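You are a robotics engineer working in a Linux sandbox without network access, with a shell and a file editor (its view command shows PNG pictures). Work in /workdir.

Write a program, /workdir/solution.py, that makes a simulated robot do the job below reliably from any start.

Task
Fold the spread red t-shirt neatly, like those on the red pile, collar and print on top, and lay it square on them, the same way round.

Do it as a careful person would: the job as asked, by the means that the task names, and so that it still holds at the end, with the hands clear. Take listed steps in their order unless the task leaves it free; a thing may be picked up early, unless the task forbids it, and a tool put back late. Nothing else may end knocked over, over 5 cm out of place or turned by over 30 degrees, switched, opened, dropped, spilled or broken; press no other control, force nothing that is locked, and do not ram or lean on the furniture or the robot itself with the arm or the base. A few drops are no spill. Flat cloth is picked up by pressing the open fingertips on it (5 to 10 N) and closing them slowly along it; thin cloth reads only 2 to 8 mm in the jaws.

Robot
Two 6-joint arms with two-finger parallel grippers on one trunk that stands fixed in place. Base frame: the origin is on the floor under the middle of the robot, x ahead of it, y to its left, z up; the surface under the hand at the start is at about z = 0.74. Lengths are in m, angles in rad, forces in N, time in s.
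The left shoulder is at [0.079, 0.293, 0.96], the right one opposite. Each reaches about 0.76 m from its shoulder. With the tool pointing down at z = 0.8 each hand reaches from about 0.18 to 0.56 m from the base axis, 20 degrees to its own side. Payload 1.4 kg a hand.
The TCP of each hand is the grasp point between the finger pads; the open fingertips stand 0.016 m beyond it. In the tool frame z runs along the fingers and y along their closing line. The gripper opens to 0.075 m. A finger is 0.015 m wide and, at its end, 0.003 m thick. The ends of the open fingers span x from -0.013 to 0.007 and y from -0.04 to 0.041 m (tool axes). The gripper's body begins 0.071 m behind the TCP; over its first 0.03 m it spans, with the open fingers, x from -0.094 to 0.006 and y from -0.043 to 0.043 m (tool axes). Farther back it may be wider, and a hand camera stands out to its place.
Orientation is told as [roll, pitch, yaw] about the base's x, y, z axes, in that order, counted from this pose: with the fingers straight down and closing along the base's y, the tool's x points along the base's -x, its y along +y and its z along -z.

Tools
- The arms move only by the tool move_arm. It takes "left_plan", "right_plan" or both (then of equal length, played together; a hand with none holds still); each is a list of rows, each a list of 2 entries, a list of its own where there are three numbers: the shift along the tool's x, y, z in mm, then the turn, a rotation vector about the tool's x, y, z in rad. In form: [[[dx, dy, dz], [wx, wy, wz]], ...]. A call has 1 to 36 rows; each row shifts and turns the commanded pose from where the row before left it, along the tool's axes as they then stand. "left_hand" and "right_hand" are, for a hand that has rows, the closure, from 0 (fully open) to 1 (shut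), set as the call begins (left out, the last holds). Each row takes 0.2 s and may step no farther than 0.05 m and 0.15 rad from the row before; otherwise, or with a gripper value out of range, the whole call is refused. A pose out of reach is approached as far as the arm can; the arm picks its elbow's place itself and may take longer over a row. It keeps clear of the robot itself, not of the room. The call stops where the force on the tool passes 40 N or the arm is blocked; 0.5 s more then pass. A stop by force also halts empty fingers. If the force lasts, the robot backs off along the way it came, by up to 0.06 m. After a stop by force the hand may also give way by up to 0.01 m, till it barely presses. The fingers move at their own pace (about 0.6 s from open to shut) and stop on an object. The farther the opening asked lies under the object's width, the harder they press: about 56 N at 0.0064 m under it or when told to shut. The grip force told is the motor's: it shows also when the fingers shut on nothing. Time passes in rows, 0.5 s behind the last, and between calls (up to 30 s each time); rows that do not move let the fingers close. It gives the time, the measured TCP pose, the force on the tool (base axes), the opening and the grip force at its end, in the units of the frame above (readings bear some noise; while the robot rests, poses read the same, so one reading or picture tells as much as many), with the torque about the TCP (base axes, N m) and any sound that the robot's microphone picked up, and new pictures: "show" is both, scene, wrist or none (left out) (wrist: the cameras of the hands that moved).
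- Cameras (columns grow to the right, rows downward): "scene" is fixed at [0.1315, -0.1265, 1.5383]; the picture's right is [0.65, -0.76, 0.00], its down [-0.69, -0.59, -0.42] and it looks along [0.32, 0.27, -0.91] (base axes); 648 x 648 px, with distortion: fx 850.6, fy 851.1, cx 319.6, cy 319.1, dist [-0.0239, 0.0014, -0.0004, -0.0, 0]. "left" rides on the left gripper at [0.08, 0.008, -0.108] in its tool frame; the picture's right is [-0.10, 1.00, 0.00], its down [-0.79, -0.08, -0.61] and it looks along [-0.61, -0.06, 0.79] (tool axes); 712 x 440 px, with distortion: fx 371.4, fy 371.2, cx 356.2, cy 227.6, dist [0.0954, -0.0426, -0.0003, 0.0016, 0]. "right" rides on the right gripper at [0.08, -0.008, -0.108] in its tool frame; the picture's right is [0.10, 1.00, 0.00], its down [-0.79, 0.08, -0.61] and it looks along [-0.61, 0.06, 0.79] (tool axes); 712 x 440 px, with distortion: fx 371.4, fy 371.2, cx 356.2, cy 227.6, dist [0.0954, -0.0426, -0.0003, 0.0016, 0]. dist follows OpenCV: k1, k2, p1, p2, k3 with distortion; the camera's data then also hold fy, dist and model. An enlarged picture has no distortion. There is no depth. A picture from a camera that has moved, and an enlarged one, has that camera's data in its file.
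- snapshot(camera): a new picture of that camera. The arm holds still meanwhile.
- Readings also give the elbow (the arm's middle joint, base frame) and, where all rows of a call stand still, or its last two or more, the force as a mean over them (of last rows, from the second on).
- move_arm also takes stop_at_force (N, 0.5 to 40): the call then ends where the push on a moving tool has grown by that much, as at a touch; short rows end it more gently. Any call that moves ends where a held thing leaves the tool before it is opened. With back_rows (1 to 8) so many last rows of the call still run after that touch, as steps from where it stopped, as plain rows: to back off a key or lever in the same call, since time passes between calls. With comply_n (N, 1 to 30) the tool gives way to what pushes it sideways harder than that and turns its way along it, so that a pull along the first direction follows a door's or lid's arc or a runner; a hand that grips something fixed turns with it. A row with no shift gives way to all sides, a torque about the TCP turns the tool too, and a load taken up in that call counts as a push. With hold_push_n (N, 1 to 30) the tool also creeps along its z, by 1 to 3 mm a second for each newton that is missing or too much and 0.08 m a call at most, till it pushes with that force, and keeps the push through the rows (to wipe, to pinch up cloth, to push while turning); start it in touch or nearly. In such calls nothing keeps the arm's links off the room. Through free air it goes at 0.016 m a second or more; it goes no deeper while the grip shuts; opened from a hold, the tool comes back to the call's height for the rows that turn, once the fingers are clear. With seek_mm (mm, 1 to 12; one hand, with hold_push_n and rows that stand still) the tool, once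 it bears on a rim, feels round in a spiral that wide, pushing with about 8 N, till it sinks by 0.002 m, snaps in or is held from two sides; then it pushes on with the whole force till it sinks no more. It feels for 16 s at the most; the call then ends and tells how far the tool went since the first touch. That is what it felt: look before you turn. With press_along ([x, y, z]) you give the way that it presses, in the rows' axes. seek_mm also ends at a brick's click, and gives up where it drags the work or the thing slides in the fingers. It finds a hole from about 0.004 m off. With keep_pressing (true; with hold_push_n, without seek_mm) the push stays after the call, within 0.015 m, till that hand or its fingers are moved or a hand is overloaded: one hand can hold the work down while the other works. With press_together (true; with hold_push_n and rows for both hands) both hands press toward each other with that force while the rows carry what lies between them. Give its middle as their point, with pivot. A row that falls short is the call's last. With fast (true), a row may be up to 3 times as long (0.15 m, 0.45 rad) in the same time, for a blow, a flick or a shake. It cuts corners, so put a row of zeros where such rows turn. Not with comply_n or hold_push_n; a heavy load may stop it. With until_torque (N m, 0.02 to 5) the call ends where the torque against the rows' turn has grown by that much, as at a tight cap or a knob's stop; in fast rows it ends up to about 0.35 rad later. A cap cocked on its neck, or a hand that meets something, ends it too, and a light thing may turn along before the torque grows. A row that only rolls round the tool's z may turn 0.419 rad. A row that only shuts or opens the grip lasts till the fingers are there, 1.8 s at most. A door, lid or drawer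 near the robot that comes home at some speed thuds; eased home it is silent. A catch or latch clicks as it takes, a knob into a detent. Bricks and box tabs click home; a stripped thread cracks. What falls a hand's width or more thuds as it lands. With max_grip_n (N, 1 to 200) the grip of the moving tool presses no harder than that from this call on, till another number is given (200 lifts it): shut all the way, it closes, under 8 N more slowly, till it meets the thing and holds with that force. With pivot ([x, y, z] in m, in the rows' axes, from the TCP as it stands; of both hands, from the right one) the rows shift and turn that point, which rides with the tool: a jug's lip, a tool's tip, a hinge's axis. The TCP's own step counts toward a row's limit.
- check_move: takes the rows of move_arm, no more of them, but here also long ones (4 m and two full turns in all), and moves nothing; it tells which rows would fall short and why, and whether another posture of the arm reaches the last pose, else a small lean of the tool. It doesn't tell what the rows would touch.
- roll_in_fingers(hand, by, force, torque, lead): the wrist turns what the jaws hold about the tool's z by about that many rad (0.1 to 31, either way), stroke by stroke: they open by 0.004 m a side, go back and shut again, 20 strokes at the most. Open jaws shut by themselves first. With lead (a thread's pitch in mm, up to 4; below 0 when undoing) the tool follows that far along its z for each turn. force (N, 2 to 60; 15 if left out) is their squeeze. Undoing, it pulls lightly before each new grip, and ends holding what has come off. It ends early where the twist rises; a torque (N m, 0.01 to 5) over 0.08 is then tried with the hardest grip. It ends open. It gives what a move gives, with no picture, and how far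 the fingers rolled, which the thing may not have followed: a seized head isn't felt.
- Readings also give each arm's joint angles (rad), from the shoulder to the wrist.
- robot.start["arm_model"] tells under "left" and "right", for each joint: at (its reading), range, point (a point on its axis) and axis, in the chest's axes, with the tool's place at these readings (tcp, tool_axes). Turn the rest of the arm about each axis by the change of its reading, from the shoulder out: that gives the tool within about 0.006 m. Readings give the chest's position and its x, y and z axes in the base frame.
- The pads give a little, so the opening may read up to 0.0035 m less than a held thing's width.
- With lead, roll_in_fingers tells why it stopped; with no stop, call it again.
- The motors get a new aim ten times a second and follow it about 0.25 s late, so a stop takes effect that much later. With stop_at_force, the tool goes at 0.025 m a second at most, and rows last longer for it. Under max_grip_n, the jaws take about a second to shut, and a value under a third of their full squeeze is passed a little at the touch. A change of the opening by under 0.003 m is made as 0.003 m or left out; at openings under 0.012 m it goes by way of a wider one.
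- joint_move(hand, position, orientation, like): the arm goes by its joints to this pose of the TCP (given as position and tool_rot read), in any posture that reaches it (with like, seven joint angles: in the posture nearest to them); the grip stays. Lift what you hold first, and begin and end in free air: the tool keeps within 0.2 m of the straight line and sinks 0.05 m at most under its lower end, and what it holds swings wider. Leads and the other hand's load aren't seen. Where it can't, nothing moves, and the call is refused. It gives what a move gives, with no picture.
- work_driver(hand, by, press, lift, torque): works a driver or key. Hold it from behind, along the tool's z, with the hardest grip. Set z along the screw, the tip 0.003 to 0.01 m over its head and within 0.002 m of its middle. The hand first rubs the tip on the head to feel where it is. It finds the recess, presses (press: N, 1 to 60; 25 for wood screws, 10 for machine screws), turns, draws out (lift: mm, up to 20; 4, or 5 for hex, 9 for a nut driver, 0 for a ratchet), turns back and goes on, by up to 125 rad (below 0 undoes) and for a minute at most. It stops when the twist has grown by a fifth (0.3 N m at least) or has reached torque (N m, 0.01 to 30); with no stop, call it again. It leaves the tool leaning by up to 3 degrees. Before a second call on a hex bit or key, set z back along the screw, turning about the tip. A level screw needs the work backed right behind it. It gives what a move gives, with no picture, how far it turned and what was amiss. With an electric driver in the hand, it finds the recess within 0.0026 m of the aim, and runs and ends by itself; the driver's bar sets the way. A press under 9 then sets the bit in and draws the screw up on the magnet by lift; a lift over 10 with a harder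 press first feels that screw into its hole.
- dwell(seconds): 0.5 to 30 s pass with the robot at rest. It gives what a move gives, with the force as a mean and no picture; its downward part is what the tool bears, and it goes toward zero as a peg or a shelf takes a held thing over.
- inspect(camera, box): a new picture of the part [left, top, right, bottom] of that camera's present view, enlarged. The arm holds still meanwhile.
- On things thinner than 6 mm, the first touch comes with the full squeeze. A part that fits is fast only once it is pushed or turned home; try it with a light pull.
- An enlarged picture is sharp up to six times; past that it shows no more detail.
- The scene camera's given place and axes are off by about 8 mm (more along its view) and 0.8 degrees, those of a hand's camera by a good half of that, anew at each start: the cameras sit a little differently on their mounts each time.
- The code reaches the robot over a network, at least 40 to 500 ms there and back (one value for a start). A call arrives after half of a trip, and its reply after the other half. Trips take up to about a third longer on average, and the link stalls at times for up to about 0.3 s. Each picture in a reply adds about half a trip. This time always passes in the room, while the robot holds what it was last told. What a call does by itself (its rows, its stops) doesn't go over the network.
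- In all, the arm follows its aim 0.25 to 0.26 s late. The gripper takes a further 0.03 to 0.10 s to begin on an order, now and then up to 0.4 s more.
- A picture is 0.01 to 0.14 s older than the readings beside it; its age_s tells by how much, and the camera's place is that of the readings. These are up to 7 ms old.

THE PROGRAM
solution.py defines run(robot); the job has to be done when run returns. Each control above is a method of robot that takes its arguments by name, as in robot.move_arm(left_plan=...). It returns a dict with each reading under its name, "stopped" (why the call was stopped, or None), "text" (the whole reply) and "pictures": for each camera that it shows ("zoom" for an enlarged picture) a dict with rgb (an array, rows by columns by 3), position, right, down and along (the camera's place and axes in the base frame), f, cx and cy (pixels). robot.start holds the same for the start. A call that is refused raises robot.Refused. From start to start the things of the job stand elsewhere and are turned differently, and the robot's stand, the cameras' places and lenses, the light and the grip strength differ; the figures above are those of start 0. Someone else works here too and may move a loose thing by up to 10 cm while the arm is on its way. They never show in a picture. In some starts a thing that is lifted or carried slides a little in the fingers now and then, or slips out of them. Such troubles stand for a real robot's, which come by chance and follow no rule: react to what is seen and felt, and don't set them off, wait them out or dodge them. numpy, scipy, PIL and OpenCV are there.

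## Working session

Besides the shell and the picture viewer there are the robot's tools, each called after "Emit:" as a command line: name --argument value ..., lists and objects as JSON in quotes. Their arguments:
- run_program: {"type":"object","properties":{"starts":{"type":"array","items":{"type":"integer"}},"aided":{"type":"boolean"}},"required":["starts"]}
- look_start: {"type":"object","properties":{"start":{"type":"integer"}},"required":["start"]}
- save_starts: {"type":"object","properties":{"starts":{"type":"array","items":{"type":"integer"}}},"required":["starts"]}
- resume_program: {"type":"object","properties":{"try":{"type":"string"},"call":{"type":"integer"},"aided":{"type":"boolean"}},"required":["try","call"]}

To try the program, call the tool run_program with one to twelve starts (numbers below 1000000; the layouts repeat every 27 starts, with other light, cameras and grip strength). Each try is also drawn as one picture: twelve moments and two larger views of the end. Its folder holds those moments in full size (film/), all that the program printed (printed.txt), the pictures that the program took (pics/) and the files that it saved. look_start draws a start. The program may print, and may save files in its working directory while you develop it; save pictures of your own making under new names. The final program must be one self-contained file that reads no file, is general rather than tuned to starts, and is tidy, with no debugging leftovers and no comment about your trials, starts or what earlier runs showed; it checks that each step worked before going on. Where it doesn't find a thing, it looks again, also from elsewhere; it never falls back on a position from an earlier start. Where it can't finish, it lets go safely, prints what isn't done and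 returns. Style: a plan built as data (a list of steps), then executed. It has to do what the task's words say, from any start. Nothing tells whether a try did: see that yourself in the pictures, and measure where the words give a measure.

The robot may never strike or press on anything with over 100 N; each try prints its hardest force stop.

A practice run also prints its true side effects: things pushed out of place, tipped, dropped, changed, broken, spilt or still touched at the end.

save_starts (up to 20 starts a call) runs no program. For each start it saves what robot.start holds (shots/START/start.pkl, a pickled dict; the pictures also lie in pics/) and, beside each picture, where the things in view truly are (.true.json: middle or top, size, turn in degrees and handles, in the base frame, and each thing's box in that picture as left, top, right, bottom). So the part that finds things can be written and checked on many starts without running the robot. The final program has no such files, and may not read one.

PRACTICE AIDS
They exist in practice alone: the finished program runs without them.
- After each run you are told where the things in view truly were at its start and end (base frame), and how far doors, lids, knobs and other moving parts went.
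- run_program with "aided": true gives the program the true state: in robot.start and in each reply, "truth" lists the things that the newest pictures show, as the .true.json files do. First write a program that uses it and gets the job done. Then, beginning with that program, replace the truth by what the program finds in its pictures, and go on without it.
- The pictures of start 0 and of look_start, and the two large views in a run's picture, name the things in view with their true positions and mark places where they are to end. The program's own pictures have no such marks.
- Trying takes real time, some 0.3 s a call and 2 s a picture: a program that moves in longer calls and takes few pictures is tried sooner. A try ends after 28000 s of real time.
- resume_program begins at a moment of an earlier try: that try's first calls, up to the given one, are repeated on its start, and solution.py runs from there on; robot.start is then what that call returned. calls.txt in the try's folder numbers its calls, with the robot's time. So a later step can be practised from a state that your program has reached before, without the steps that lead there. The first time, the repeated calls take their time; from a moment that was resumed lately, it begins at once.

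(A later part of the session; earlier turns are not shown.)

View /workdir/dev/all_scene.png

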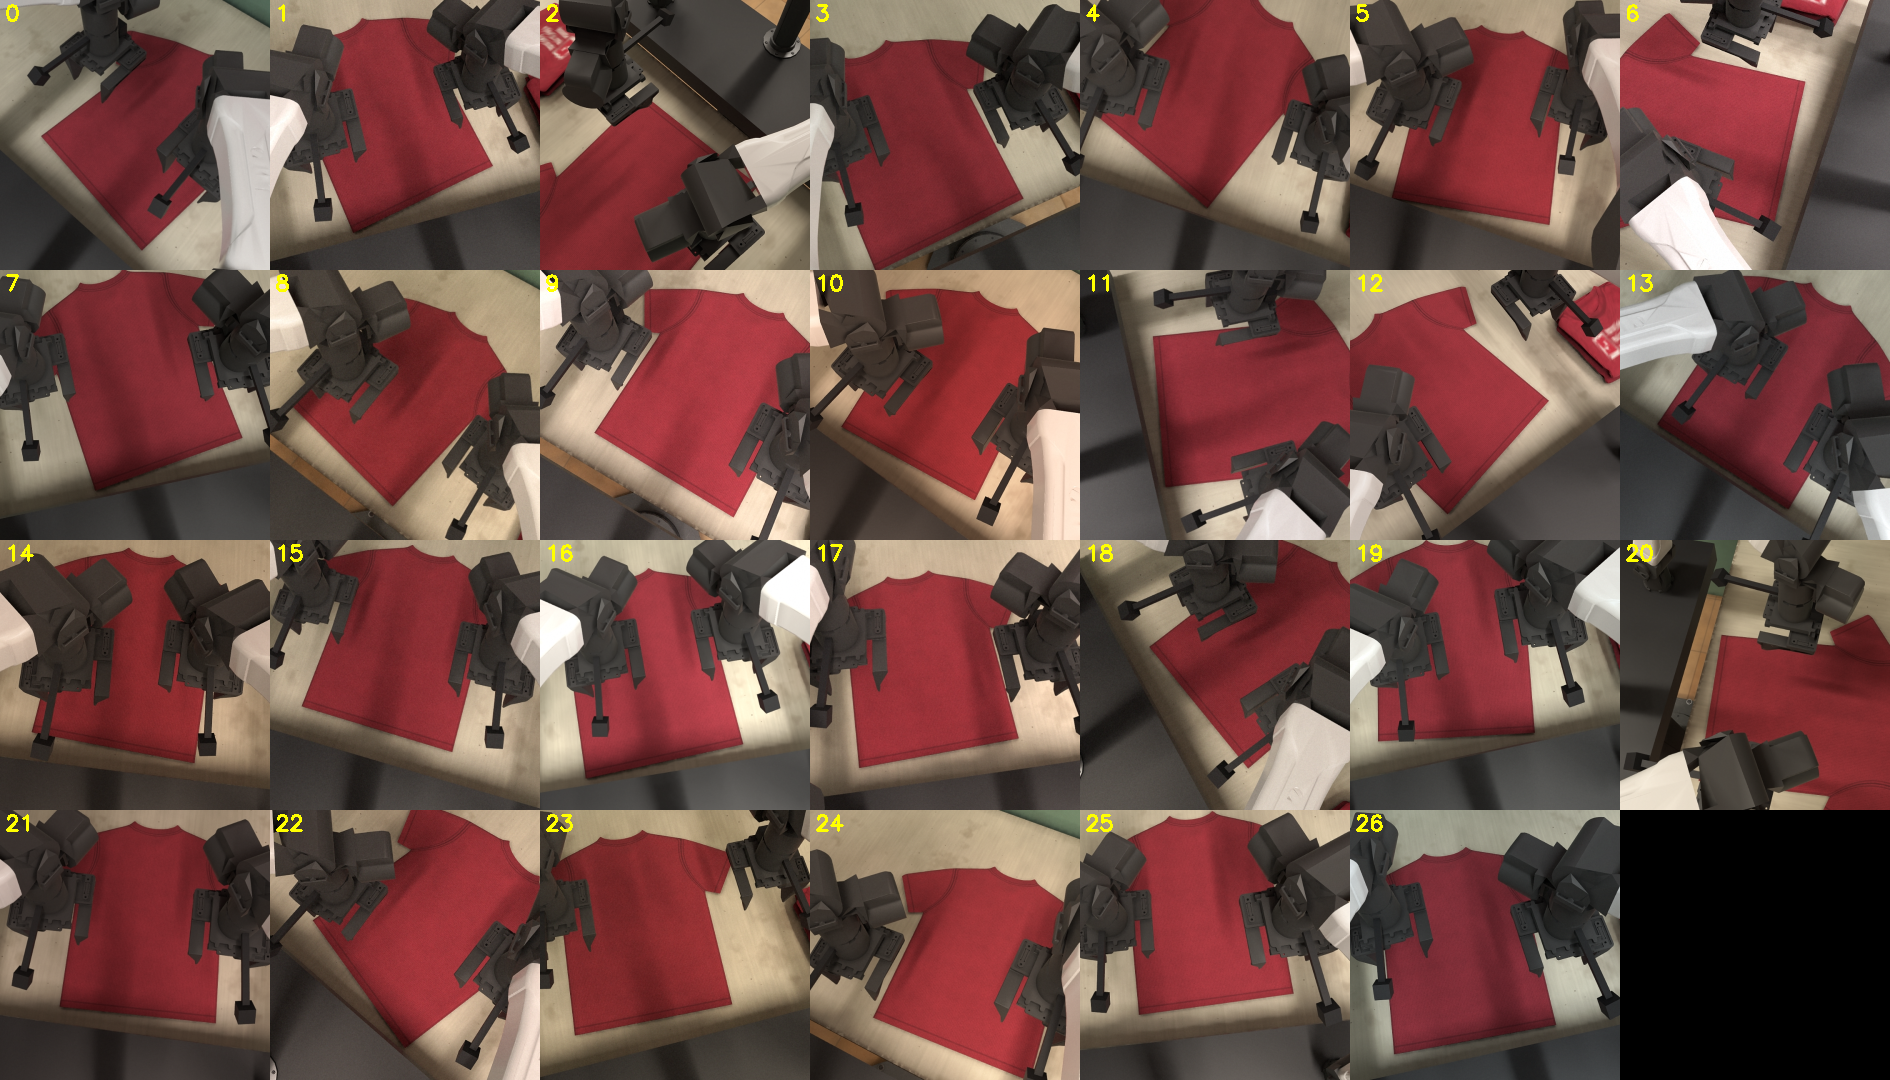

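```bash
cd /workdir; python3 - <<'E'
import pickle,numpy as np
for s in range(27):
    d=pickle.load(open(f'shots/{s}/start.pkl','rb'))
    p=d['pictures']['scene']
    t=(0.74-p['position'][2])/p['along'][2]
    print(s,p['position'],p['along'],'hit',(p['position']+t*p['along']).round(3),p['f'],p['rgb'].shape,d['pictures']['left']['f'],d['pictures']['left']['rgb'].shape,d['left_position'],d['right_position'],d['chest position'])
E
cat > solution.py <<'E'
import numpy as np, cv2, pickle
from scipy.spatial.transform import Rotation as Rot
R0=np.diag([-1.,1.,-1.])
def Rof(rpy): return Rot.from_euler('xyz',rpy).as_matrix()@R0
def run(robot):
    r=robot.start
    cmd={h:(np.array(r[h+'_position']),Rof(r[h+'_tool_rot'])) for h in ('left','right')}
    def go(tg,show='both'):
        n=1
        for h,(p,R) in tg.items():
            p0,Ra=cmd[h]
            n=max(n,int(np.ceil(np.linalg.norm(np.array(p)-p0)/0.04)),int(np.ceil(Rot.from_matrix(Ra.T@R).magnitude()/0.12)))
        kw={}
        for h,(p,R) in tg.items():
            p0,Ra=cmd[h]; w=Rot.from_matrix(Ra.T@R).as_rotvec()/n; d=(np.array(p)-p0)/n
            rows=[];Rc=Ra
            for i in range(n):
                rows.append([(Rc.T@d*1000).tolist(),w.tolist()]); Rc=Rc@Rot.from_rotvec(w).as_matrix()
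            kw[h+'_plan']=rows; cmd[h]=(np.array(p),R)
        o=robot.move_arm(show=show,**kw); print(o['text']); return o
    pile=[t for t in r['truth'] if 'folded' in t['name']]
    print(r['truth'])
    c=np.array(pile[0]['centre'])
    go({'left':([0.3,0.45,1.05],Rof([0,0,0])),'right':([c[0],c[1],1.05],Rof([0,0.3,0]))})
    go({'right':([c[0],c[1],1.0],Rof([0,0.6,0]))})
    go({'right':([c[0]-0.08,c[1]+0.1,0.9],Rof([0,0,-0.9]))})
    go({'right':([c[0]-0.1,c[1],0.85],Rof([0,-0.2,0]))})
    go({'right':([0.3,-0.4,1.15],Rof([0,-0.3,0])),'left':([0.3,0.4,1.15],Rof([0,-0.3,0]))})
E
```

```text
0 [ 0.1315 -0.1265  1.5383] [ 0.316   0.2725 -0.9088] hit [0.409 0.113 0.74 ] 850.6 (648, 648, 3) 371.4 (440, 712, 3) [0.3583, 0.1666, 0.9529] [0.3214, -0.0865, 0.9531] [0.0001, 0.0001, 0.9601]
1 [0.17   0.0668 1.5642] [ 0.2494 -0.0622 -0.9664] hit [0.383 0.014 0.74 ] 850.6 (648, 648, 3) 371.4 (440, 712, 3) [0.294, 0.1599, 0.9939] [0.3182, -0.1039, 0.9531] [0.0001, 0.0, 0.9597]
2 [0.5049 0.1836 1.5477] [-0.2771 -0.2764 -0.9202] hit [ 0.262 -0.059  0.74 ] 850.6 (648, 648, 3) 371.4 (440, 712, 3) [0.36, 0.1657, 0.9532] [0.3134, -0.115, 0.9527] [-0.0001, 0.0, 0.96]
3 [0.2401 0.096  1.5604] [ 0.2291 -0.0969 -0.9686] hit [0.434 0.014 0.74 ] 850.6 (648, 648, 3) 371.4 (440, 712, 3) [0.3773, 0.1891, 0.9531] [0.3214, -0.0907, 0.9534] [-0.0001, 0.0001, 0.9599]
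4 [0.2083 0.0075 1.5856] [ 0.1664  0.0545 -0.9846] hit [0.351 0.054 0.74 ] 850.6 (648, 648, 3) 371.4 (440, 712, 3) [0.2794, 0.1851, 1.0211] [0.3062, -0.1308, 0.9534] [0.0, -0.0001, 0.96]
5 [ 0.1308 -0.1142  1.5556] [ 0.3175  0.1073 -0.9422] hit [ 0.406 -0.021  0.74 ] 850.6 (648, 648, 3) 371.4 (440, 712, 3) [0.2651, 0.0712, 0.9796] [0.3517, -0.1779, 0.9529] [0.0001, 0.0001, 0.96]
6 [0.267  0.0905 1.5755] [ 0.0647 -0.183  -0.981 ] hit [ 0.322 -0.065  0.74 ] 850.6 (648, 648, 3) 371.4 (440, 712, 3) [0.3148, 0.1107, 0.9921] [0.3502, -0.1793, 0.9535] [0.0001, 0.0002, 0.9601]
7 [0.2216 0.0358 1.5729] [ 0.1619 -0.0325 -0.9863] hit [0.358 0.008 0.74 ] 850.6 (648, 648, 3) 371.4 (440, 712, 3) [0.3533, 0.1785, 0.9531] [0.3009, -0.1434, 0.9809] [-0.0001, -0.0, 0.9599]
8 [ 0.1825 -0.0557  1.5778] [ 0.2851  0.2076 -0.9357] hit [0.438 0.13  0.74 ] 850.6 (648, 648, 3) 371.4 (440, 712, 3) [0.2911, 0.1622, 1.0173] [0.32, -0.0975, 0.9529] [0.0002, -0.0001, 0.9599]
9 [ 0.2187 -0.0409  1.5613] [ 0.2409  0.1357 -0.961 ] hit [0.425 0.075 0.74 ] 850.6 (648, 648, 3) 371.4 (440, 712, 3) [0.3422, 0.1977, 0.9528] [0.3051, -0.1344, 0.9925] [0.0, 0.0001, 0.96]
10 [ 0.178  -0.1163  1.5791] [ 0.2372  0.165  -0.9573] hit [0.386 0.028 0.74 ] 850.6 (648, 648, 3) 371.4 (440, 712, 3) [0.2628, 0.0805, 1.0073] [0.294, -0.1577, 1.0153] [-0.0, -0.0, 0.9602]
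11 [ 0.2802 -0.06    1.5702] [ 0.0425  0.16   -0.9862] hit [0.316 0.075 0.74 ] 850.6 (648, 648, 3) 371.4 (440, 712, 3) [0.349, 0.1881, 0.953] [0.3158, -0.1057, 0.9537] [-0.0002, -0.0002, 0.9599]
12 [0.1654 0.0202 1.5671] [ 0.2341 -0.1664 -0.9579] hit [ 0.368 -0.123  0.74 ] 850.6 (648, 648, 3) 371.4 (440, 712, 3) [0.2593, 0.0855, 1.0001] [0.3801, -0.2816, 0.9527] [0.0, -0.0001, 0.9598]
13 [ 0.233  -0.0117  1.5734] [ 0.1262  0.0803 -0.9888] hit [0.339 0.056 0.74 ] 850.6 (648, 648, 3) 371.4 (440, 712, 3) [0.3193, 0.0981, 0.9531] [0.2509, -0.1057, 1.0168] [-0.0, -0.0002, 0.96]
14 [ 0.1689 -0.0225  1.567 ] [ 0.246   0.0298 -0.9688] hit [0.379 0.003 0.74 ] 850.6 (648, 648, 3) 371.4 (440, 712, 3) [0.2616, 0.0758, 0.985] [0.3097, -0.1194, 0.953] [0.0, 0.0003, 0.9599]
15 [ 0.1433 -0.0409  1.5629] [ 0.2828  0.0786 -0.956 ] hit [0.387 0.027 0.74 ] 850.6 (648, 648, 3) 371.4 (440, 712, 3) [0.35, 0.18, 0.9524] [0.3059, -0.1324, 0.9817] [-0.0001, -0.0001, 0.96]
16 [0.1494 0.0107 1.5628] [ 0.2793 -0.046  -0.9591] hit [ 0.389 -0.029  0.74 ] 850.6 (648, 648, 3) 371.4 (440, 712, 3) [0.3196, 0.0913, 0.9538] [0.3106, -0.1196, 0.9738] [0.0, 0.0, 0.9599]
17 [0.1009 0.136  1.5484] [ 0.379  -0.056  -0.9237] hit [0.433 0.087 0.74 ] 850.6 (648, 648, 3) 371.4 (440, 712, 3) [0.3079, 0.2482, 1.0198] [0.2695, -0.047, 0.997] [-0.0, 0.0, 0.96]
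18 [ 0.23   -0.1291  1.5807] [ 0.1114  0.1868 -0.9761] hit [0.326 0.032 0.74 ] 850.6 (648, 648, 3) 371.4 (440, 712, 3) [0.3138, 0.1048, 0.9529] [0.3047, -0.1371, 0.9784] [0.0001, 0.0, 0.96]
19 [0.2069 0.0022 1.5739] [ 0.1753 -0.0371 -0.9838] hit [ 0.355 -0.029  0.74 ] 850.6 (648, 648, 3) 371.4 (440, 712, 3) [0.319, 0.0951, 0.9534] [0.3096, -0.122, 1.0032] [-0.0, 0.0001, 0.96]
20 [ 0.3877 -0.1371  1.5568] [-0.0662  0.3323 -0.9408] hit [0.33  0.151 0.74 ] 850.6 (648, 648, 3) 371.4 (440, 712, 3) [0.3492, 0.184, 0.9524] [0.3124, -0.1138, 0.9842] [0.0002, -0.0001, 0.96]
21 [ 0.1831 -0.0242  1.5679] [ 0.2226  0.0306 -0.9744] hit [0.372 0.002 0.74 ] 850.6 (648, 648, 3) 371.4 (440, 712, 3) [0.3063, 0.1353, 0.9864] [0.2991, -0.1457, 1.0053] [-0.0001, 0.0, 0.96]
22 [ 0.2392 -0.1394  1.5714] [ 0.1267  0.109  -0.9859] hit [ 0.346 -0.047  0.74 ] 850.6 (648, 648, 3) 371.4 (440, 712, 3) [0.2659, 0.0566, 0.9532] [0.3256, -0.2227, 0.9814] [-0.0, -0.0, 0.96]
23 [0.1492 0.0388 1.5687] [ 0.2821 -0.0693 -0.9569] hit [ 0.394 -0.021  0.74 ] 850.6 (648, 648, 3) 371.4 (440, 712, 3) [0.3617, 0.1621, 0.9547] [0.3714, -0.209, 0.9525] [-0.0, -0.0, 0.9601]
24 [ 0.1463 -0.1858  1.5389] [ 0.3683  0.1847 -0.9112] hit [ 0.469 -0.024  0.74 ] 850.6 (648, 648, 3) 371.4 (440, 712, 3) [0.2674, 0.0503, 0.9533] [0.3062, -0.2476, 1.0171] [-0.0002, 0.0001, 0.9601]
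25 [ 0.2008 -0.0522  1.5753] [ 0.1975 -0.0248 -0.98  ] hit [ 0.369 -0.073  0.74 ] 850.6 (648, 648, 3) 371.4 (440, 712, 3) [0.3228, 0.0793, 0.9536] [0.2738, -0.1912, 1.0282] [-0.0001, 0.0, 0.96]
26 [0.131  0.0952 1.5552] [ 0.3262 -0.0637 -0.9431] hit [0.413 0.04  0.74 ] 850.6 (648, 648, 3) 371.4 (440, 712, 3) [0.3441, 0.192, 0.9745] [0.2649, -0.0622, 1.007] [0.0001, -0.0002, 0.9601]
```

Emit:
run_program --starts '[0]' --aided true

```text
start 0: the program ran to its end; ended at 14 s after 5 calls; force stops 0; side effects: none; picture: runs/004_start0/film.png
truly, at the start (base frame, m): small red t-shirt middle [0.491, 0.054, 0.742], its own corners (two of the hem, then the upper outer ends) [[0.21, -0.093, 0.742], [0.257, 0.268, 0.743], [0.653, 0.309, 0.743], [0.581, -0.235, 0.743]], the middle of its top edge [0.713, 0.025, 0.742], 100% lying open; folded red t-shirt middle [0.333, -0.411, 0.771], turned -89.0 degrees; folded red t-shirt middle [0.33, -0.407, 0.75], turned -91.0 degrees
truly, at the end (base frame, m): small red t-shirt middle [0.491, 0.054, 0.742], its own corners (two of the hem, then the upper outer ends) [[0.21, -0.093, 0.742], [0.257, 0.268, 0.743], [0.653, 0.309, 0.743], [0.581, -0.235, 0.743]], the middle of its top edge [0.713, 0.025, 0.742], 100% lying open
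ft_gripper_force: 0.1
left_joint angles: [-0.08, 0.166, 0.0, 1.557, 1.429, 1.576, -0.079]
left_elbow: [0.1229, 0.3049, 1.2199]
right_position: [0.2955, -0.1437, 0.8673]
right_tool_rot: [0.353, -0.258, -0.943]
right_force: [3.6, 1.2, 0.7]
right_moment: [-0.04, 0.08, 0.1]
right_finger_gap: 0.0751
right_gripper_force: 0.0
right_joint angles: [0.564, -0.162, 0.0, 2.48, 0.445, 1.789, 1.417]
right_elbow: [0.0411, -0.312, 1.2211]
right joints allow a turn about the tool's z of: [0.524, -3.665]
chest position: [0.0001, 0.0001, 0.9601]
chest axes: [[1.0, 0.0, 0.0], [0.0, 1.0, 0.0], [0.0, 0.0, 1.0]]
time: 9.5
left_position: [0.3271, 0.3258, 1.0035]
left_tool_rot: [0.005, 0.009, 0.002]
left_force: [0.3, 0.3, -1.4]
left_moment: [0.07, -0.03, 0.03]
left_finger_gap: 0.0751
left_gripper_force: 0.2
left_joint angles: [-0.08, 0.164, 0.0, 1.555, 1.429, 1.576, -0.079]
left_elbow: [0.1229, 0.3049, 1.2199]
right_position: [0.2993, -0.2238, 0.8218]
right_tool_rot: [0.098, -0.597, -0.19]
right_force: [2.5, 0.4, -0.2]
right_moment: [0.03, 0.03, -0.06]
right_finger_gap: 0.0751
right_gripper_force: 0.0
right_joint angles: [0.375, -0.187, 0.0, 2.756, 0.005, 1.789, 0.471]
right_elbow: [0.0329, -0.311, 1.219]
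right hand out of reach, approached as far as the arm can: row 7 (row 7: the arm would meet the robot's body; short by 0.005 m and 0.035 rad)
right joints allow a turn about the tool's z of: [1.571, 0.0]
chest position: [0.0001, 0.0001, 0.9601]
chest axes: [[1.0, 0.0, 0.0], [0.0, 1.0, 0.0], [0.0, 0.0, 1.0]]
time: 12.7
left_position: [0.3262, 0.2789, 1.0947]
left_tool_rot: [-0.003, -0.274, -0.005]
left_force: [-0.3, 0.6, -2.0]
left_moment: [-0.06, -0.04, -0.03]
left_finger_gap: 0.0751
left_gripper_force: 0.1
left_joint angles: [0.079, -0.003, 0.0, 1.346, 1.525, 1.588, 0.072]
left_elbow: [0.0789, 0.2978, 1.224]
left hand out of reach, approached as far as the arm can: row 8 (row 8: joint 4 at its end (1 is at the shoulder); short by 0.009 m and 0.017 rad)
right_position: [0.2434, -0.2298, 1.1248]
right_tool_rot: [0.105, -0.689, -0.201]
right_force: [-0.4, 0.2, 0.0]
right_moment: [0.04, 0.01, -0.01]
right_finger_gap: 0.0751
right_gripper_force: 0.0
right_joint angles: [0.55, -0.529, 0.0, 1.688, 1.375, 1.934, 0.597]
right_elbow: [-0.0369, -0.359, 1.188]
left joints allow a turn about the tool's z of: [2.269, -2.094]
right joints allow a turn about the tool's z of: [1.571, -3.142]
chest position: [0.0001, 0.0001, 0.9601]
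chest axes: [[1.0, 0.0, 0.0], [0.0, 1.0, 0.0], [0.0, 0.0, 1.0]]
```

```bash
cd /workdir; ls -R runs/004_start0; cat runs/004_start0/calls.txt; head -60 runs/004_start0/printed.txt
```

```text
runs/004_start0:
calls.txt
film
film.png
pics
printed.txt
solution.py

runs/004_start0/film:
00_0s.png
01_2s.png
02_2s.png
03_4s.png
04_4s.png
05_7s.png
06_7s.png
07_10s.png
08_10s.png
09_13s.png
10_13s.png
11_14s.png

runs/004_start0/pics:
000_left.json
000_left.png
000_right.json
000_right.png
000_scene.json
000_scene.png
001_left.json
001_left.png
001_right.json
001_right.png
001_scene.json
001_scene.png
002_right.json
002_right.png
002_scene.json
002_scene.png
003_right.json
003_right.png
003_scene.json
003_scene.png
004_right.json
004_right.png
004_scene.json
004_scene.png
005_left.json
005_left.png
005_right.json
005_right.png
005_scene.json
005_scene.png
1 1.8 s move_arm
2 3.5 s move_arm
3 6.7 s move_arm
4 9.5 s move_arm
5 12.7 s move_arm
[{'name': 'small red t-shirt', 'centre': [0.491, 0.054, 0.742], 'corners': [[0.581, -0.235, 0.743], [0.653, 0.309, 0.743], [0.257, 0.268, 0.743], [0.21, -0.093, 0.742]], 'top_z': 0.747, 'own_corners': [[0.21, -0.093, 0.742], [0.257, 0.268, 0.743], [0.653, 0.309, 0.743], [0.581, -0.235, 0.743]], 'lies_open': 1.0, 'neck': [0.713, 0.025, 0.742]}, {'name': 'folded red t-shirt', 'centre': [0.333, -0.411, 0.771], 'size': [0.215, 0.244, 0.021], 'yaw': -89.0, 'tilt': 0, 'foot_top_z': [0.761, 0.781]}, {'name': 'folded red t-shirt', 'centre': [0.33, -0.407, 0.75], 'size': [0.215, 0.244, 0.021], 'yaw': -91.0, 'tilt': 0, 'foot_top_z': [0.738, 0.762]}]
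time: 1.8
left_position: [0.3267, 0.3257, 1.0024]
left_tool_rot: [0.005, 0.012, 0.002]
left_force: [0.2, -0.4, -1.9]
left_moment: [0.05, -0.02, 0.06]
left_finger_gap: 0.0751
left_gripper_force: 0.1
left_joint angles: [-0.08, 0.166, 0.0, 1.559, 1.429, 1.576, -0.079]
left_elbow: [0.1229, 0.3049, 1.2199]
right_position: [0.3261, -0.2405, 0.9923]
right_tool_rot: [0.002, 0.156, 0.002]
right_force: [-0.4, -0.8, -1.3]
right_moment: [-0.02, -0.04, 0.01]
right_finger_gap: 0.0751
right_gripper_force: 0.1
right_joint angles: [0.175, 0.307, 0.0, 1.459, 1.529, 1.543, 0.171]
right_elbow: [0.1581, -0.283, 1.2119]
right hand out of reach, approached as far as the arm can: row 5 (row 5: joint 4 at its end (1 is at the shoulder); short by 0.025 m and 0.017 rad)
left joints allow a turn about the tool's z of: [2.094, -2.269]
right joints allow a turn about the tool's z of: [1.92, -2.269]
chest position: [0.0001, 0.0001, 0.9601]
chest axes: [[1.0, 0.0, 0.0], [0.0, 1.0, 0.0], [0.0, 0.0, 1.0]]
time: 3.5
left_position: [0.3269, 0.3259, 1.0031]
left_tool_rot: [0.005, 0.01, 0.004]
left_force: [0.3, -0.9, -1.4]
left_moment: [0.07, -0.05, 0.03]
left_finger_gap: 0.0751
left_gripper_force: 0.0
left_joint angles: [-0.08, 0.166, 0.0, 1.557, 1.429, 1.576, -0.079]
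left_elbow: [0.1229, 0.3049, 1.2199]
right_position: [0.3263, -0.2407, 0.9921]
right_tool_rot: [0.005, 0.157, 0.0]
right_force: [-1.2, 0.6, -0.6]
right_moment: [0.01, -0.01, 0.0]
right_finger_gap: 0.0751
right_gripper_force: 0.1
right_joint angles: [0.173, 0.307, 0.0, 1.459, 1.529, 1.539, 0.169]
right_elbow: [0.1581, -0.283, 1.2119]
right hand out of reach, approached as far as the arm can: row 1 (row 1: joint 4 at its end (1 is at the shoulder); short by 0.011 m and 0.07 rad)
right joints allow a turn about the tool's z of: [1.92, -2.269]
chest position: [0.0001, 0.0001, 0.9601]
chest axes: [[1.0, 0.0, 0.0], [0.0, 1.0, 0.0], [0.0, 0.0, 1.0]]
time: 6.7
left_position: [0.327, 0.326, 1.0033]
left_tool_rot: [0.005, 0.01, 0.004]
left_force: [-0.4, -0.5, -0.3]
left_moment: [0.02, -0.02, 0.04]
left_finger_gap: 0.0751
left_gripper_force: 0.1
left_joint angles: [-0.08, 0.166, 0.0, 1.557, 1.429, 1.576, -0.079]
left_elbow: [0.1229, 0.3049, 1.2199]
right_position: [0.2955, -0.1437, 0.8673]
right_tool_rot: [0.353, -0.258, -0.943]
right_force: [3.6, 1.2, 0.7]
right_moment: [-0.04, 0.08, 0.1]
right_finger_gap: 0.0751
right_gripper_force: 0.0
right_joint angles: [0.564, -0.162, 0.0, 2.48, 0.445, 1.789, 1.417]
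```

View /workdir/runs/004_start0/film.png

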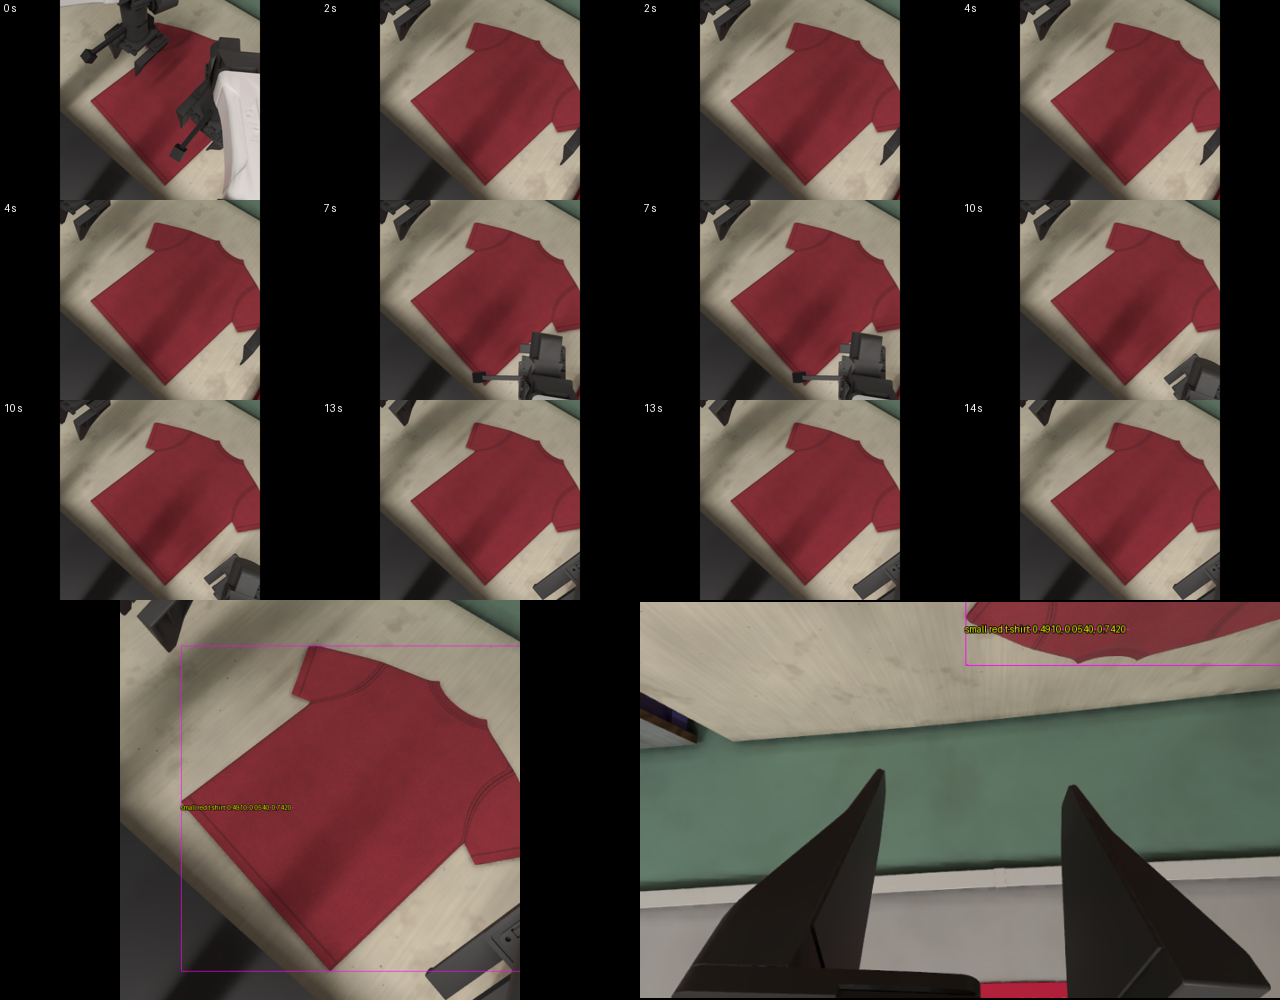

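```bash
cd /workdir; cat > dev/mont.py <<'E'
import sys,cv2,numpy as np
def mont(files,out,cols=3,h=440):
    ims=[]
    for f in files:
        im=cv2.imread(f); s=h/im.shape[0]
        im=cv2.resize(im,None,fx=s,fy=s,interpolation=cv2.INTER_AREA)
        cv2.putText(im,f.split('/')[-1][:-4],(5,18),0,.55,(0,255,255),1)
        ims.append(im)
    w=max(i.shape[1] for i in ims)
    ims=[cv2.copyMakeBorder(i,0,h-i.shape[0],0,w-i.shape[1],0) for i in ims]
    while len(ims)%cols: ims.append(ims[0]*0)
    cv2.imwrite(out,np.vstack([np.hstack(ims[i:i+cols]) for i in range(0,len(ims),cols)]))
if __name__=='__main__':
    mont(sys.argv[4:],sys.argv[1],int(sys.argv[2]),int(sys.argv[3]))
E
python3 dev/mont.py dev/m.png 2 440 runs/004_start0/pics/00[1-4]_right.png
```

```text
(no output)
```

View /workdir/dev/m.png

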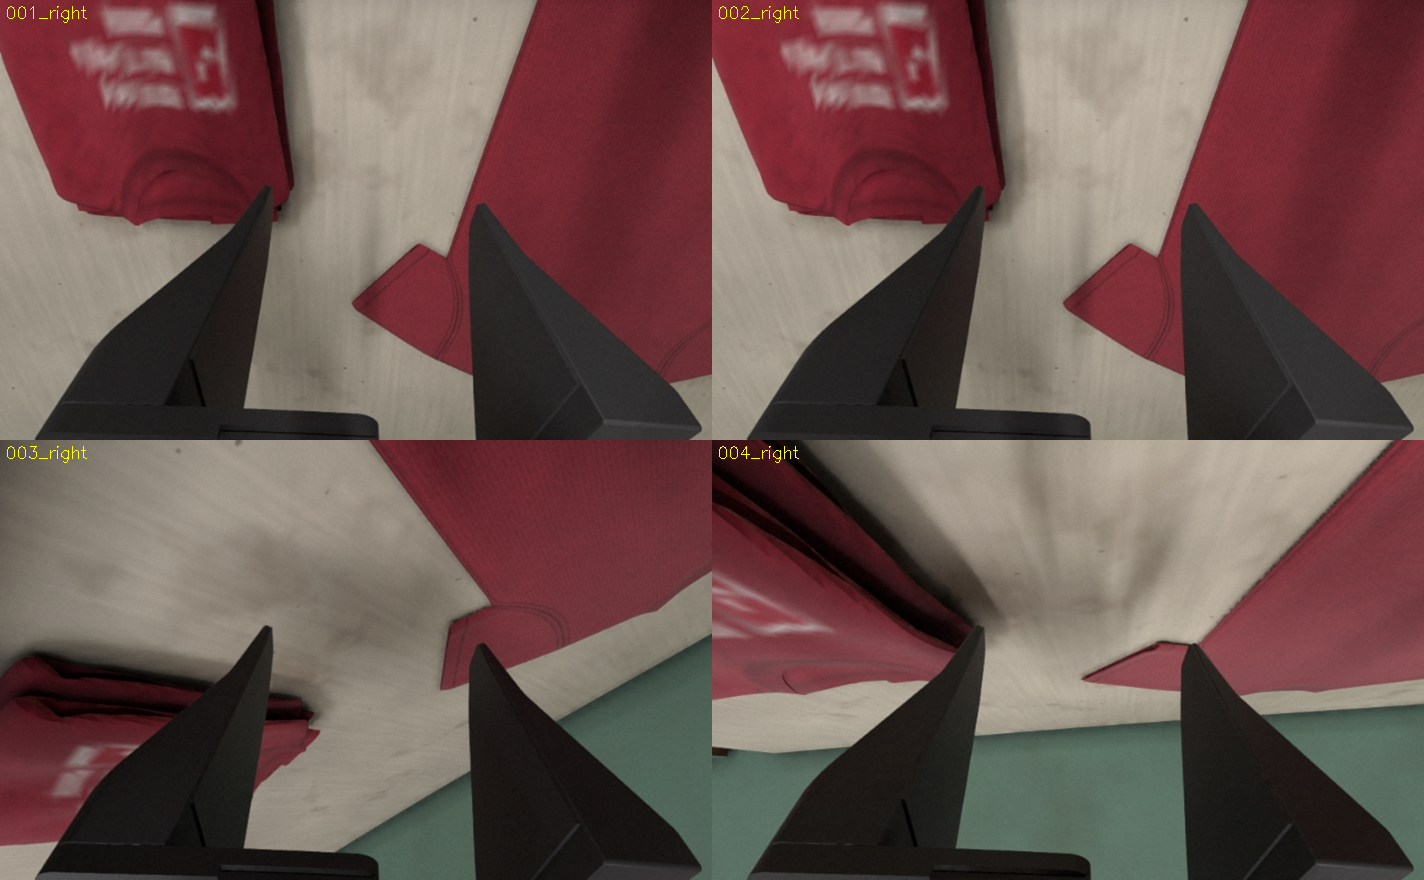

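```bash
cd /workdir; cat > dev/kin.py <<'E'
import numpy as np
from scipy.spatial.transform import Rotation as Rot
R0=np.diag([-1.,1.,-1.])
def rotv(w):
    w=np.asarray(w,float); a=np.linalg.norm(w)
    if a<1e-12: return np.eye(3)
    x,y,z=w/a; K=np.array([[0,-z,y],[z,0,-x],[-y,x,0]])
    return np.eye(3)+np.sin(a)*K+(1-np.cos(a))*K@K
def logr(R): return Rot.from_matrix(R).as_rotvec()
def Rof(rpy): return Rot.from_euler('xyz',rpy).as_matrix()@R0
class Arm:
    J=[0,1,3,4,5,6]
    def __init__(s,m,chest):
        s.at=np.array(m['at'])[s.J]; s.rng=np.array(m['range'])[s.J]
        s.pt=np.array(m['point'])[s.J]+chest; ax=np.array(m['axis'])[s.J]; s.ax=ax/np.linalg.norm(ax,axis=1)[:,None]
        s.tcp=np.array(m['tcp'])+chest
        u,_,v=np.linalg.svd(np.array(m['tool_axes']).T); s.R=u@v
    def fk(s,q):
        R=np.eye(3);t=np.zeros(3);P=[];A=[]
        for i in range(6):
            P.append(R@s.pt[i]+t);A.append(R@s.ax[i])
            Q=rotv(s.ax[i]*(q[i]-s.at[i])); t=t+R@(s.pt[i]-Q@s.pt[i]); R=R@Q
        return R@s.tcp+t,R@s.R,np.array(P),np.array(A)
    def ik(s,p,R,q=None,margin=0.03):
        q=s.at.copy() if q is None else q.copy()
        for it in range(40):
            pp,RR,P,A=s.fk(q)
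            e=np.r_[p-pp,0.2*logr(R@RR.T)]
            if np.linalg.norm(e)<2e-4: return q,True
            Jm=np.vstack([np.cross(A,pp-P).T,0.2*A.T])
            dq=np.linalg.solve(Jm.T@Jm+1e-4*np.eye(6),Jm.T@e)
            dq*=min(1,0.5/np.abs(dq).max())
            q=np.clip(q+dq,s.rng[:,0]+margin,s.rng[:,1]-margin)
        return q,False
E
python3 - <<'E'
import sys; sys.path.insert(0,'dev')
from kin import *
import pickle
d=pickle.load(open('shots/0/start.pkl','rb'))
A={h:Arm(d['arm_model'][h],np.array(d['chest position'])) for h in('left','right')}
a=A['right']
print(a.fk(np.array([0.564, -0.162, 2.48, 0.445, 1.789, 1.417]))[0], Rot.from_matrix(a.fk(np.array([0.564, -0.162, 2.48, 0.445, 1.789, 1.417]))[1]@R0).as_euler('xyz'))
np.set_printoptions(precision=4,suppress=True)
for h in A:
    p,R,P,Ax=A[h].fk(np.array([0,0,np.pi/2,np.pi/2,np.pi/2,0])); print(p,R,P,Ax,sep='\n')
# radial reach vs tilt, z
for z in (0.755,0.8,0.9,1.0,1.05,1.1):
  for tilt in (-0.4,-0.2,0,0.2,0.4,0.6,0.8,1.0,1.3):
    ok=[]
    q=None
    for r in np.arange(0.05,0.8,0.01):
        qq,o=a.ik(np.array([0.06+r,-0.3,z]),Rof([0,-tilt,0]),q)
        if o: ok.append(r);q=qq
    print(z,tilt,(round(min(ok),2),round(max(ok),2)) if ok else None,end=' | ')
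  print()
E
```

```text
[ 0.29539271 -0.14351477  0.86730323] [ 0.3531029  -0.25825336 -0.94139814]
[0.2811 0.3001 1.0437]
[[-1.      0.0002 -0.    ]
 [ 0.0002  1.     -0.    ]
 [ 0.     -0.     -1.    ]]
[[0.0601 0.3001 0.9192]
 [0.0801 0.3    0.9601]
 [0.0801 0.3001 1.2241]
 [0.3251 0.3001 1.284 ]
 [0.3646 0.3    1.21  ]
 [0.3251 0.3001 1.1747]]
[[ 0.      0.     -1.    ]
 [ 0.0001  1.      0.    ]
 [ 0.0001  1.     -0.    ]
 [ 0.0001  1.     -0.    ]
 [ 1.     -0.0001 -0.0001]
 [ 0.      0.      1.    ]]
[ 0.2811 -0.3     1.0438]
[[-1.      0.0001 -0.0001]
 [ 0.0001  1.      0.    ]
 [ 0.0001  0.     -1.    ]]
[[ 0.0601 -0.2999  0.9192]
 [ 0.0801 -0.2999  0.9601]
 [ 0.0801 -0.2999  1.2241]
 [ 0.3251 -0.2999  1.2841]
 [ 0.3646 -0.2999  1.2101]
 [ 0.3251 -0.2999  1.1748]]
[[ 0.      0.      1.    ]
 [ 0.0001  1.      0.    ]
 [ 0.0001  1.     -0.    ]
 [ 0.0001  1.      0.    ]
 [-1.      0.0001  0.0001]
 [-0.0001  0.     -1.    ]]
0.755 -0.4 (np.float64(0.05), np.float64(0.39)) | 0.755 -0.2 (np.float64(0.05), np.float64(0.44)) | 0.755 0 (np.float64(0.07), np.float64(0.49)) | 0.755 0.2 (np.float64(0.11), np.float64(0.53)) | 0.755 0.4 (np.float64(0.16), np.float64(0.58)) | 0.755 0.6 (np.float64(0.22), np.float64(0.63)) | 0.755 0.8 (np.float64(0.26), np.float64(0.67)) | 0.755 1.0 (np.float64(0.3), np.float64(0.71)) | 0.755 1.3 (np.float64(0.47), np.float64(0.74)) | 
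0.8 -0.4 (np.float64(0.05), np.float64(0.37)) | 0.8 -0.2 (np.float64(0.05), np.float64(0.43)) | 0.8 0 (np.float64(0.05), np.float64(0.48)) | 0.8 0.2 (np.float64(0.07), np.float64(0.53)) | 0.8 0.4 (np.float64(0.13), np.float64(0.58)) | 0.8 0.6 (np.float64(0.19), np.float64(0.63)) | 0.8 0.8 (np.float64(0.25), np.float64(0.67)) | 0.8 1.0 (np.float64(0.3), np.float64(0.71)) | 0.8 1.3 (np.float64(0.43), np.float64(0.75)) | 
0.9 -0.4 (np.float64(0.05), np.float64(0.3)) | 0.9 -0.2 (np.float64(0.05), np.float64(0.38)) | 0.9 0 (np.float64(0.05), np.float64(0.45)) | 0.9 0.2 (np.float64(0.05), np.float64(0.5)) | 0.9 0.4 (np.float64(0.05), np.float64(0.55)) | 0.9 0.6 (np.float64(0.07), np.float64(0.6)) | 0.9 0.8 (np.float64(0.12), np.float64(0.65)) | 0.9 1.0 (np.float64(0.18), np.float64(0.7)) | 0.9 1.3 (np.float64(0.32), np.float64(0.75)) | 
1.0 -0.4 None | 1.0 -0.2 None | 1.0 0 (np.float64(0.11), np.float64(0.34)) | 1.0 0.2 (np.float64(0.08), np.float64(0.44)) | 1.0 0.4 (np.float64(0.07), np.float64(0.5)) | 1.0 0.6 (np.float64(0.07), np.float64(0.56)) | 1.0 0.8 (np.float64(0.05), np.float64(0.61)) | 1.0 1.0 (np.float64(0.11), np.float64(0.67)) | 1.0 1.3 (np.float64(0.2), np.float64(0.73)) | 
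1.05 -0.4 None | 1.05 -0.2 None | 1.05 0 None | 1.05 0.2 (np.float64(0.16), np.float64(0.36)) | 1.05 0.4 (np.float64(0.11), np.float64(0.46)) | 1.05 0.6 (np.float64(0.08), np.float64(0.53)) | 1.05 0.8 (np.float64(0.06), np.float64(0.59)) | 1.05 1.0 (np.float64(0.05), np.float64(0.64)) | 1.05 1.3 (np.float64(0.16), np.float64(0.71)) | 
1.1 -0.4 None | 1.1 -0.2 None | 1.1 0 None | 1.1 0.2 None | 1.1 0.4 (np.float64(0.18), np.float64(0.39)) | 1.1 0.6 (np.float64(0.12), np.float64(0.48)) | 1.1 0.8 (np.float64(0.08), np.float64(0.55)) | 1.1 1.0 (np.float64(0.07), np.float64(0.61)) | 1.1 1.3 (np.float64(0.09), np.float64(0.69)) | 
```

```bash
cd /workdir; cat > dev/base.py <<'E'
import numpy as np, cv2, pickle, time
from scipy.spatial.transform import Rotation as Rot
np.set_printoptions(precision=4,suppress=True,linewidth=160)
HANDS=('left','right')
R0=np.diag([-1.,1.,-1.])
def rotv(w):
    w=np.asarray(w,float); a=np.linalg.norm(w)
    if a<1e-12: return np.eye(3)
    x,y,z=w/a; K=np.array([[0,-z,y],[z,0,-x],[-y,x,0]])
    return np.eye(3)+np.sin(a)*K+(1-np.cos(a))*K@K
def logr(R): return Rot.from_matrix(R).as_rotvec()
def Rof(rpy): return Rot.from_euler('xyz',rpy).as_matrix()@R0
def tool(yaw,tilt=0.,roll=0.): return rotv([0,0,yaw])@rotv([0,-tilt,0])@rotv([roll,0,0])@R0
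class Bot:
    def __init__(s,robot):
        s.r=robot; s.o=robot.start; s.truth=s.o.get('truth')
    def pose(s,h): return np.array(s.o[h+'_position']),Rof(s.o[h+'_tool_rot'])
    def log(s,tag,hs=HANDS):
        o=s.o
        print(f"[{o['time']:.1f}] {tag}",' | '.join(f"{h[0]} p{np.array(o[h+'_position'])} r{np.array(o[h+'_tool_rot'])} F{o[h+'_force']} gap {o[h+'_finger_gap']} gf {o[h+'_gripper_force']}" for h in hs),'STOP '+str(o['stopped']) if o['stopped'] else '')
        for l in o['text'].split('\n'):
            if not any(l.startswith(k) for k in('time','left_','right_','chest','left joints','right joints')): print('      >',l)
    def call(s,tag='',**kw):
        s.o=s.r.move_arm(**kw)
        if s.o.get('truth'): s.truth=s.o['truth']
        s.log(tag,[h for h in HANDS if h+'_plan' in kw]); return s.o
    def go(s,paths,step=0.03,turn=0.12,tag='go',**kw):
        """paths: hand -> list of (p,R), same length"""
        paths={h:([v] if isinstance(v,tuple) else v) for h,v in paths.items()}
        cur={h:s.pose(h) for h in paths}; rows={h:[] for h in paths}
        for k in range(len(next(iter(paths.values())))):
            n=1
            for h in paths:
                p,R=paths[h][k]
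                n=max(n,int(np.ceil(np.linalg.norm(np.array(p)-cur[h][0])/step)),int(np.ceil(np.linalg.norm(logr(cur[h][1].T@R))/turn)))
            for h in paths:
                p,R=paths[h][k]; p=np.array(p,float); p0,Rc=cur[h]; w=logr(Rc.T@R)/n; d=(p-p0)/n
                for i in range(n):
                    rows[h].append([(Rc.T@d*1000).tolist(),w.tolist()]); Rc=Rc@rotv(w)
                cur[h]=(p,R)
        N=len(rows[h]); show=kw.pop('show',None)
        for i in range(0,N,36):
            k=dict(kw)
            if show and i+36>=N: k['show']=show
            s.call(tag,**{h+'_plan':rows[h][i:i+36] for h in paths},**k)
        return s.o
    def still(s,hs,n=1,tag='still',**kw):
        return s.call(tag,**{h+'_plan':[[[0,0,0],[0,0,0]]]*n for h in hs},**kw)
    def shirt(s): return [t for t in s.truth if 'small' in t['name']][0]
E
cat > dev/e1.py <<'E'
def run(robot):
    b=Bot(robot); t=b.shirt(); c=np.array(t['own_corners'])
    hm=(c[0]+c[1])/2; u=np.array(t['neck'])-hm; u[2]=0; u/=np.linalg.norm(u); v=np.array([-u[1],u[0],0]); ang=np.arctan2(u[1],u[0])
    P=lambda a,l,z: np.r_[(hm+a*u+l*v)[:2],z]
    b.go({'left':(P(0.03,0.15,0.80),tool(ang)),'right':([0.25,-0.12,0.85],tool(1.2,0.3))},left_hand=0.5,show='both')
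    b.go({'left':(P(0.03,0.15,0.765),tool(ang))},show='both')
    b.still(['left'],8,hold_push_n=7,show='both')
    for cl in (0.65,0.8,1.0):
        b.still(['left'],3,hold_push_n=7,left_hand=cl,show='both')
    b.go({'left':(P(0.03,0.15,0.79),tool(ang))},step=0.01,show='both')
    b.go({'left':(P(0.03,0.12,0.85),tool(ang))},step=0.015,show='both')
    b.go({'left':(P(0.03,0.04,0.775),tool(ang))},step=0.015,show='both')
    b.still(['left'],3,left_hand=0.5,show='both')
    b.go({'left':(P(0.03,0.04,0.9),tool(ang))},step=0.015,show='both')
    print(b.truth)
E
cat dev/base.py dev/e1.py > solution.py
```

```text
(no output)
```

Emit:
run_program --starts '[21]' --aided true

```text
start 21: the program ran to its end; ended at 27 s after 11 calls; force stops 0; side effects: none; picture: runs/005_start21/film.png
truly, at the start (base frame, m): small red t-shirt middle [0.464, -0.013, 0.742], its own corners (two of the hem, then the upper outer ends) [[0.21, -0.203, 0.742], [0.199, 0.162, 0.743], [0.583, 0.265, 0.743], [0.599, -0.284, 0.743]], the middle of its top edge [0.688, -0.006, 0.742], 100% lying open; folded red t-shirt middle [0.332, -0.461, 0.771], turned -89.0 degrees; folded red t-shirt middle [0.329, -0.458, 0.75], turned -91.0 degrees
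truly, at the end (base frame, m): small red t-shirt middle [0.45, -0.012, 0.744], its own corners (two of the hem, then the upper outer ends) [[0.194, -0.184, 0.742], [0.21, 0.039, 0.754], [0.542, 0.258, 0.742], [0.583, -0.275, 0.742]], the middle of its top edge [0.674, 0.002, 0.742], 92% lying open
[2.9] go l p[0.2333 0.1307 0.8033] r[-0.007 -0.009  0.028] F[-1.7, 1.2, 1.7] gap 0.0379 gf 0.0 | r p[ 0.2521 -0.1201  0.8499] r[-0.002 -0.295  1.185] F[1.4, -0.3, 0.6] gap 0.0749 gf 0.0 
[4.0] go l p[0.2293 0.1294 0.7664] r[0.    0.002 0.035] F[-0.4, 2.5, 1.3] gap 0.0379 gf 0.1 
[5.5] still l p[0.2288 0.1286 0.7594] r[0.002 0.005 0.033] F[0.6, 1.8, 5.5] gap 0.0379 gf 0.0 
      > left hand out of reach, approached as far as the arm can: row 4 (row 4: the arm would meet the robot's body; short by 0.0 m and 0.0 rad)
[6.8] still l p[0.2291 0.1267 0.7592] r[-0.003  0.007  0.032] F[2.3, 0.2, 6.7] gap 0.0252 gf 0.1 
      > left hand out of reach, approached as far as the arm can: row 1 (row 1: the arm would meet the robot's body; short by 0.0 m and 0.0 rad)
[12.5] still l p[0.2295 0.125  0.7588] r[-0.014  0.007  0.031] F[1.8, 0.6, 6.8] gap 0.0154 gf 0.1 
      > left hand out of reach, approached as far as the arm can: row 1 (row 1: the arm would meet the robot's body; short by 0.0 m and 0.0 rad)
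[18.2] still l p[0.2296 0.1247 0.7588] r[-0.016  0.007  0.031] F[1.6, 0.1, 7.5] gap 0.0043 gf 6.8 
      > left hand out of reach, approached as far as the arm can: row 1 (row 1: the arm would meet the robot's body; short by 0.0 m and 0.0 rad)
[19.7] go l p[0.2262 0.1336 0.7813] r[0.014 0.007 0.035] F[1.9, -1.6, -1.9] gap 0.0041 gf 5.6 
[21.6] go l p[0.2308 0.1023 0.8483] r[0.012 0.005 0.023] F[0.9, 1.1, -1.9] gap 0.0041 gf 5.8 
[23.9] go l p[0.2358 0.0218 0.7835] r[-0.014 -0.012  0.027] F[-0.3, 0.4, 0.9] gap 0.0041 gf 6.1 
      > left hand out of reach, approached as far as the arm can: row 8 (row 8: the arm would meet the other arm; short by 0.004 m and 0.0 rad)
[25.4] still l p[0.2356 0.0218 0.7834] r[-0.012 -0.012  0.026] F[-0.3, 0.8, 0.4] gap 0.0372 gf 0.1 
[26.7] go l p[0.2317 0.0242 0.8036] r[0.012 0.005 0.033] F[0.8, -0.3, -1.2] gap 0.0372 gf 0.1 
      > left hand out of reach, approached as far as the arm can: row 3 (row 3: the arm would meet the other arm; short by 0.015 m and 0.0 rad)
[{'name': 'small red t-shirt', 'centre': [0.45, -0.012, 0.744], 'corners': [[0.572, -0.282, 0.743], [0.689, 0.061, 0.742], [0.2, 0.078, 0.755], [0.194, -0.184, 0.742]], 'top_z': 0.765, 'own_corners': [[0.194, -0.184, 0.742], [0.21, 0.039, 0.754], [0.542, 0.258, 0.742], [0.583, -0.275, 0.742]], 'lies_open': 0.92, 'neck': [0.674, 0.002, 0.742]}]
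```

```bash
cd /workdir; ls runs
```

```text
002_start1
004_start0
005_start21
```

```bash
cd /workdir; R=runs/005_start21/pics; python3 dev/mont.py dev/m.png 3 400 $R/00{3,5,6,7,8,9}_left.png $R/0{08,09,11}_scene.png
```

```text
(no output)
```

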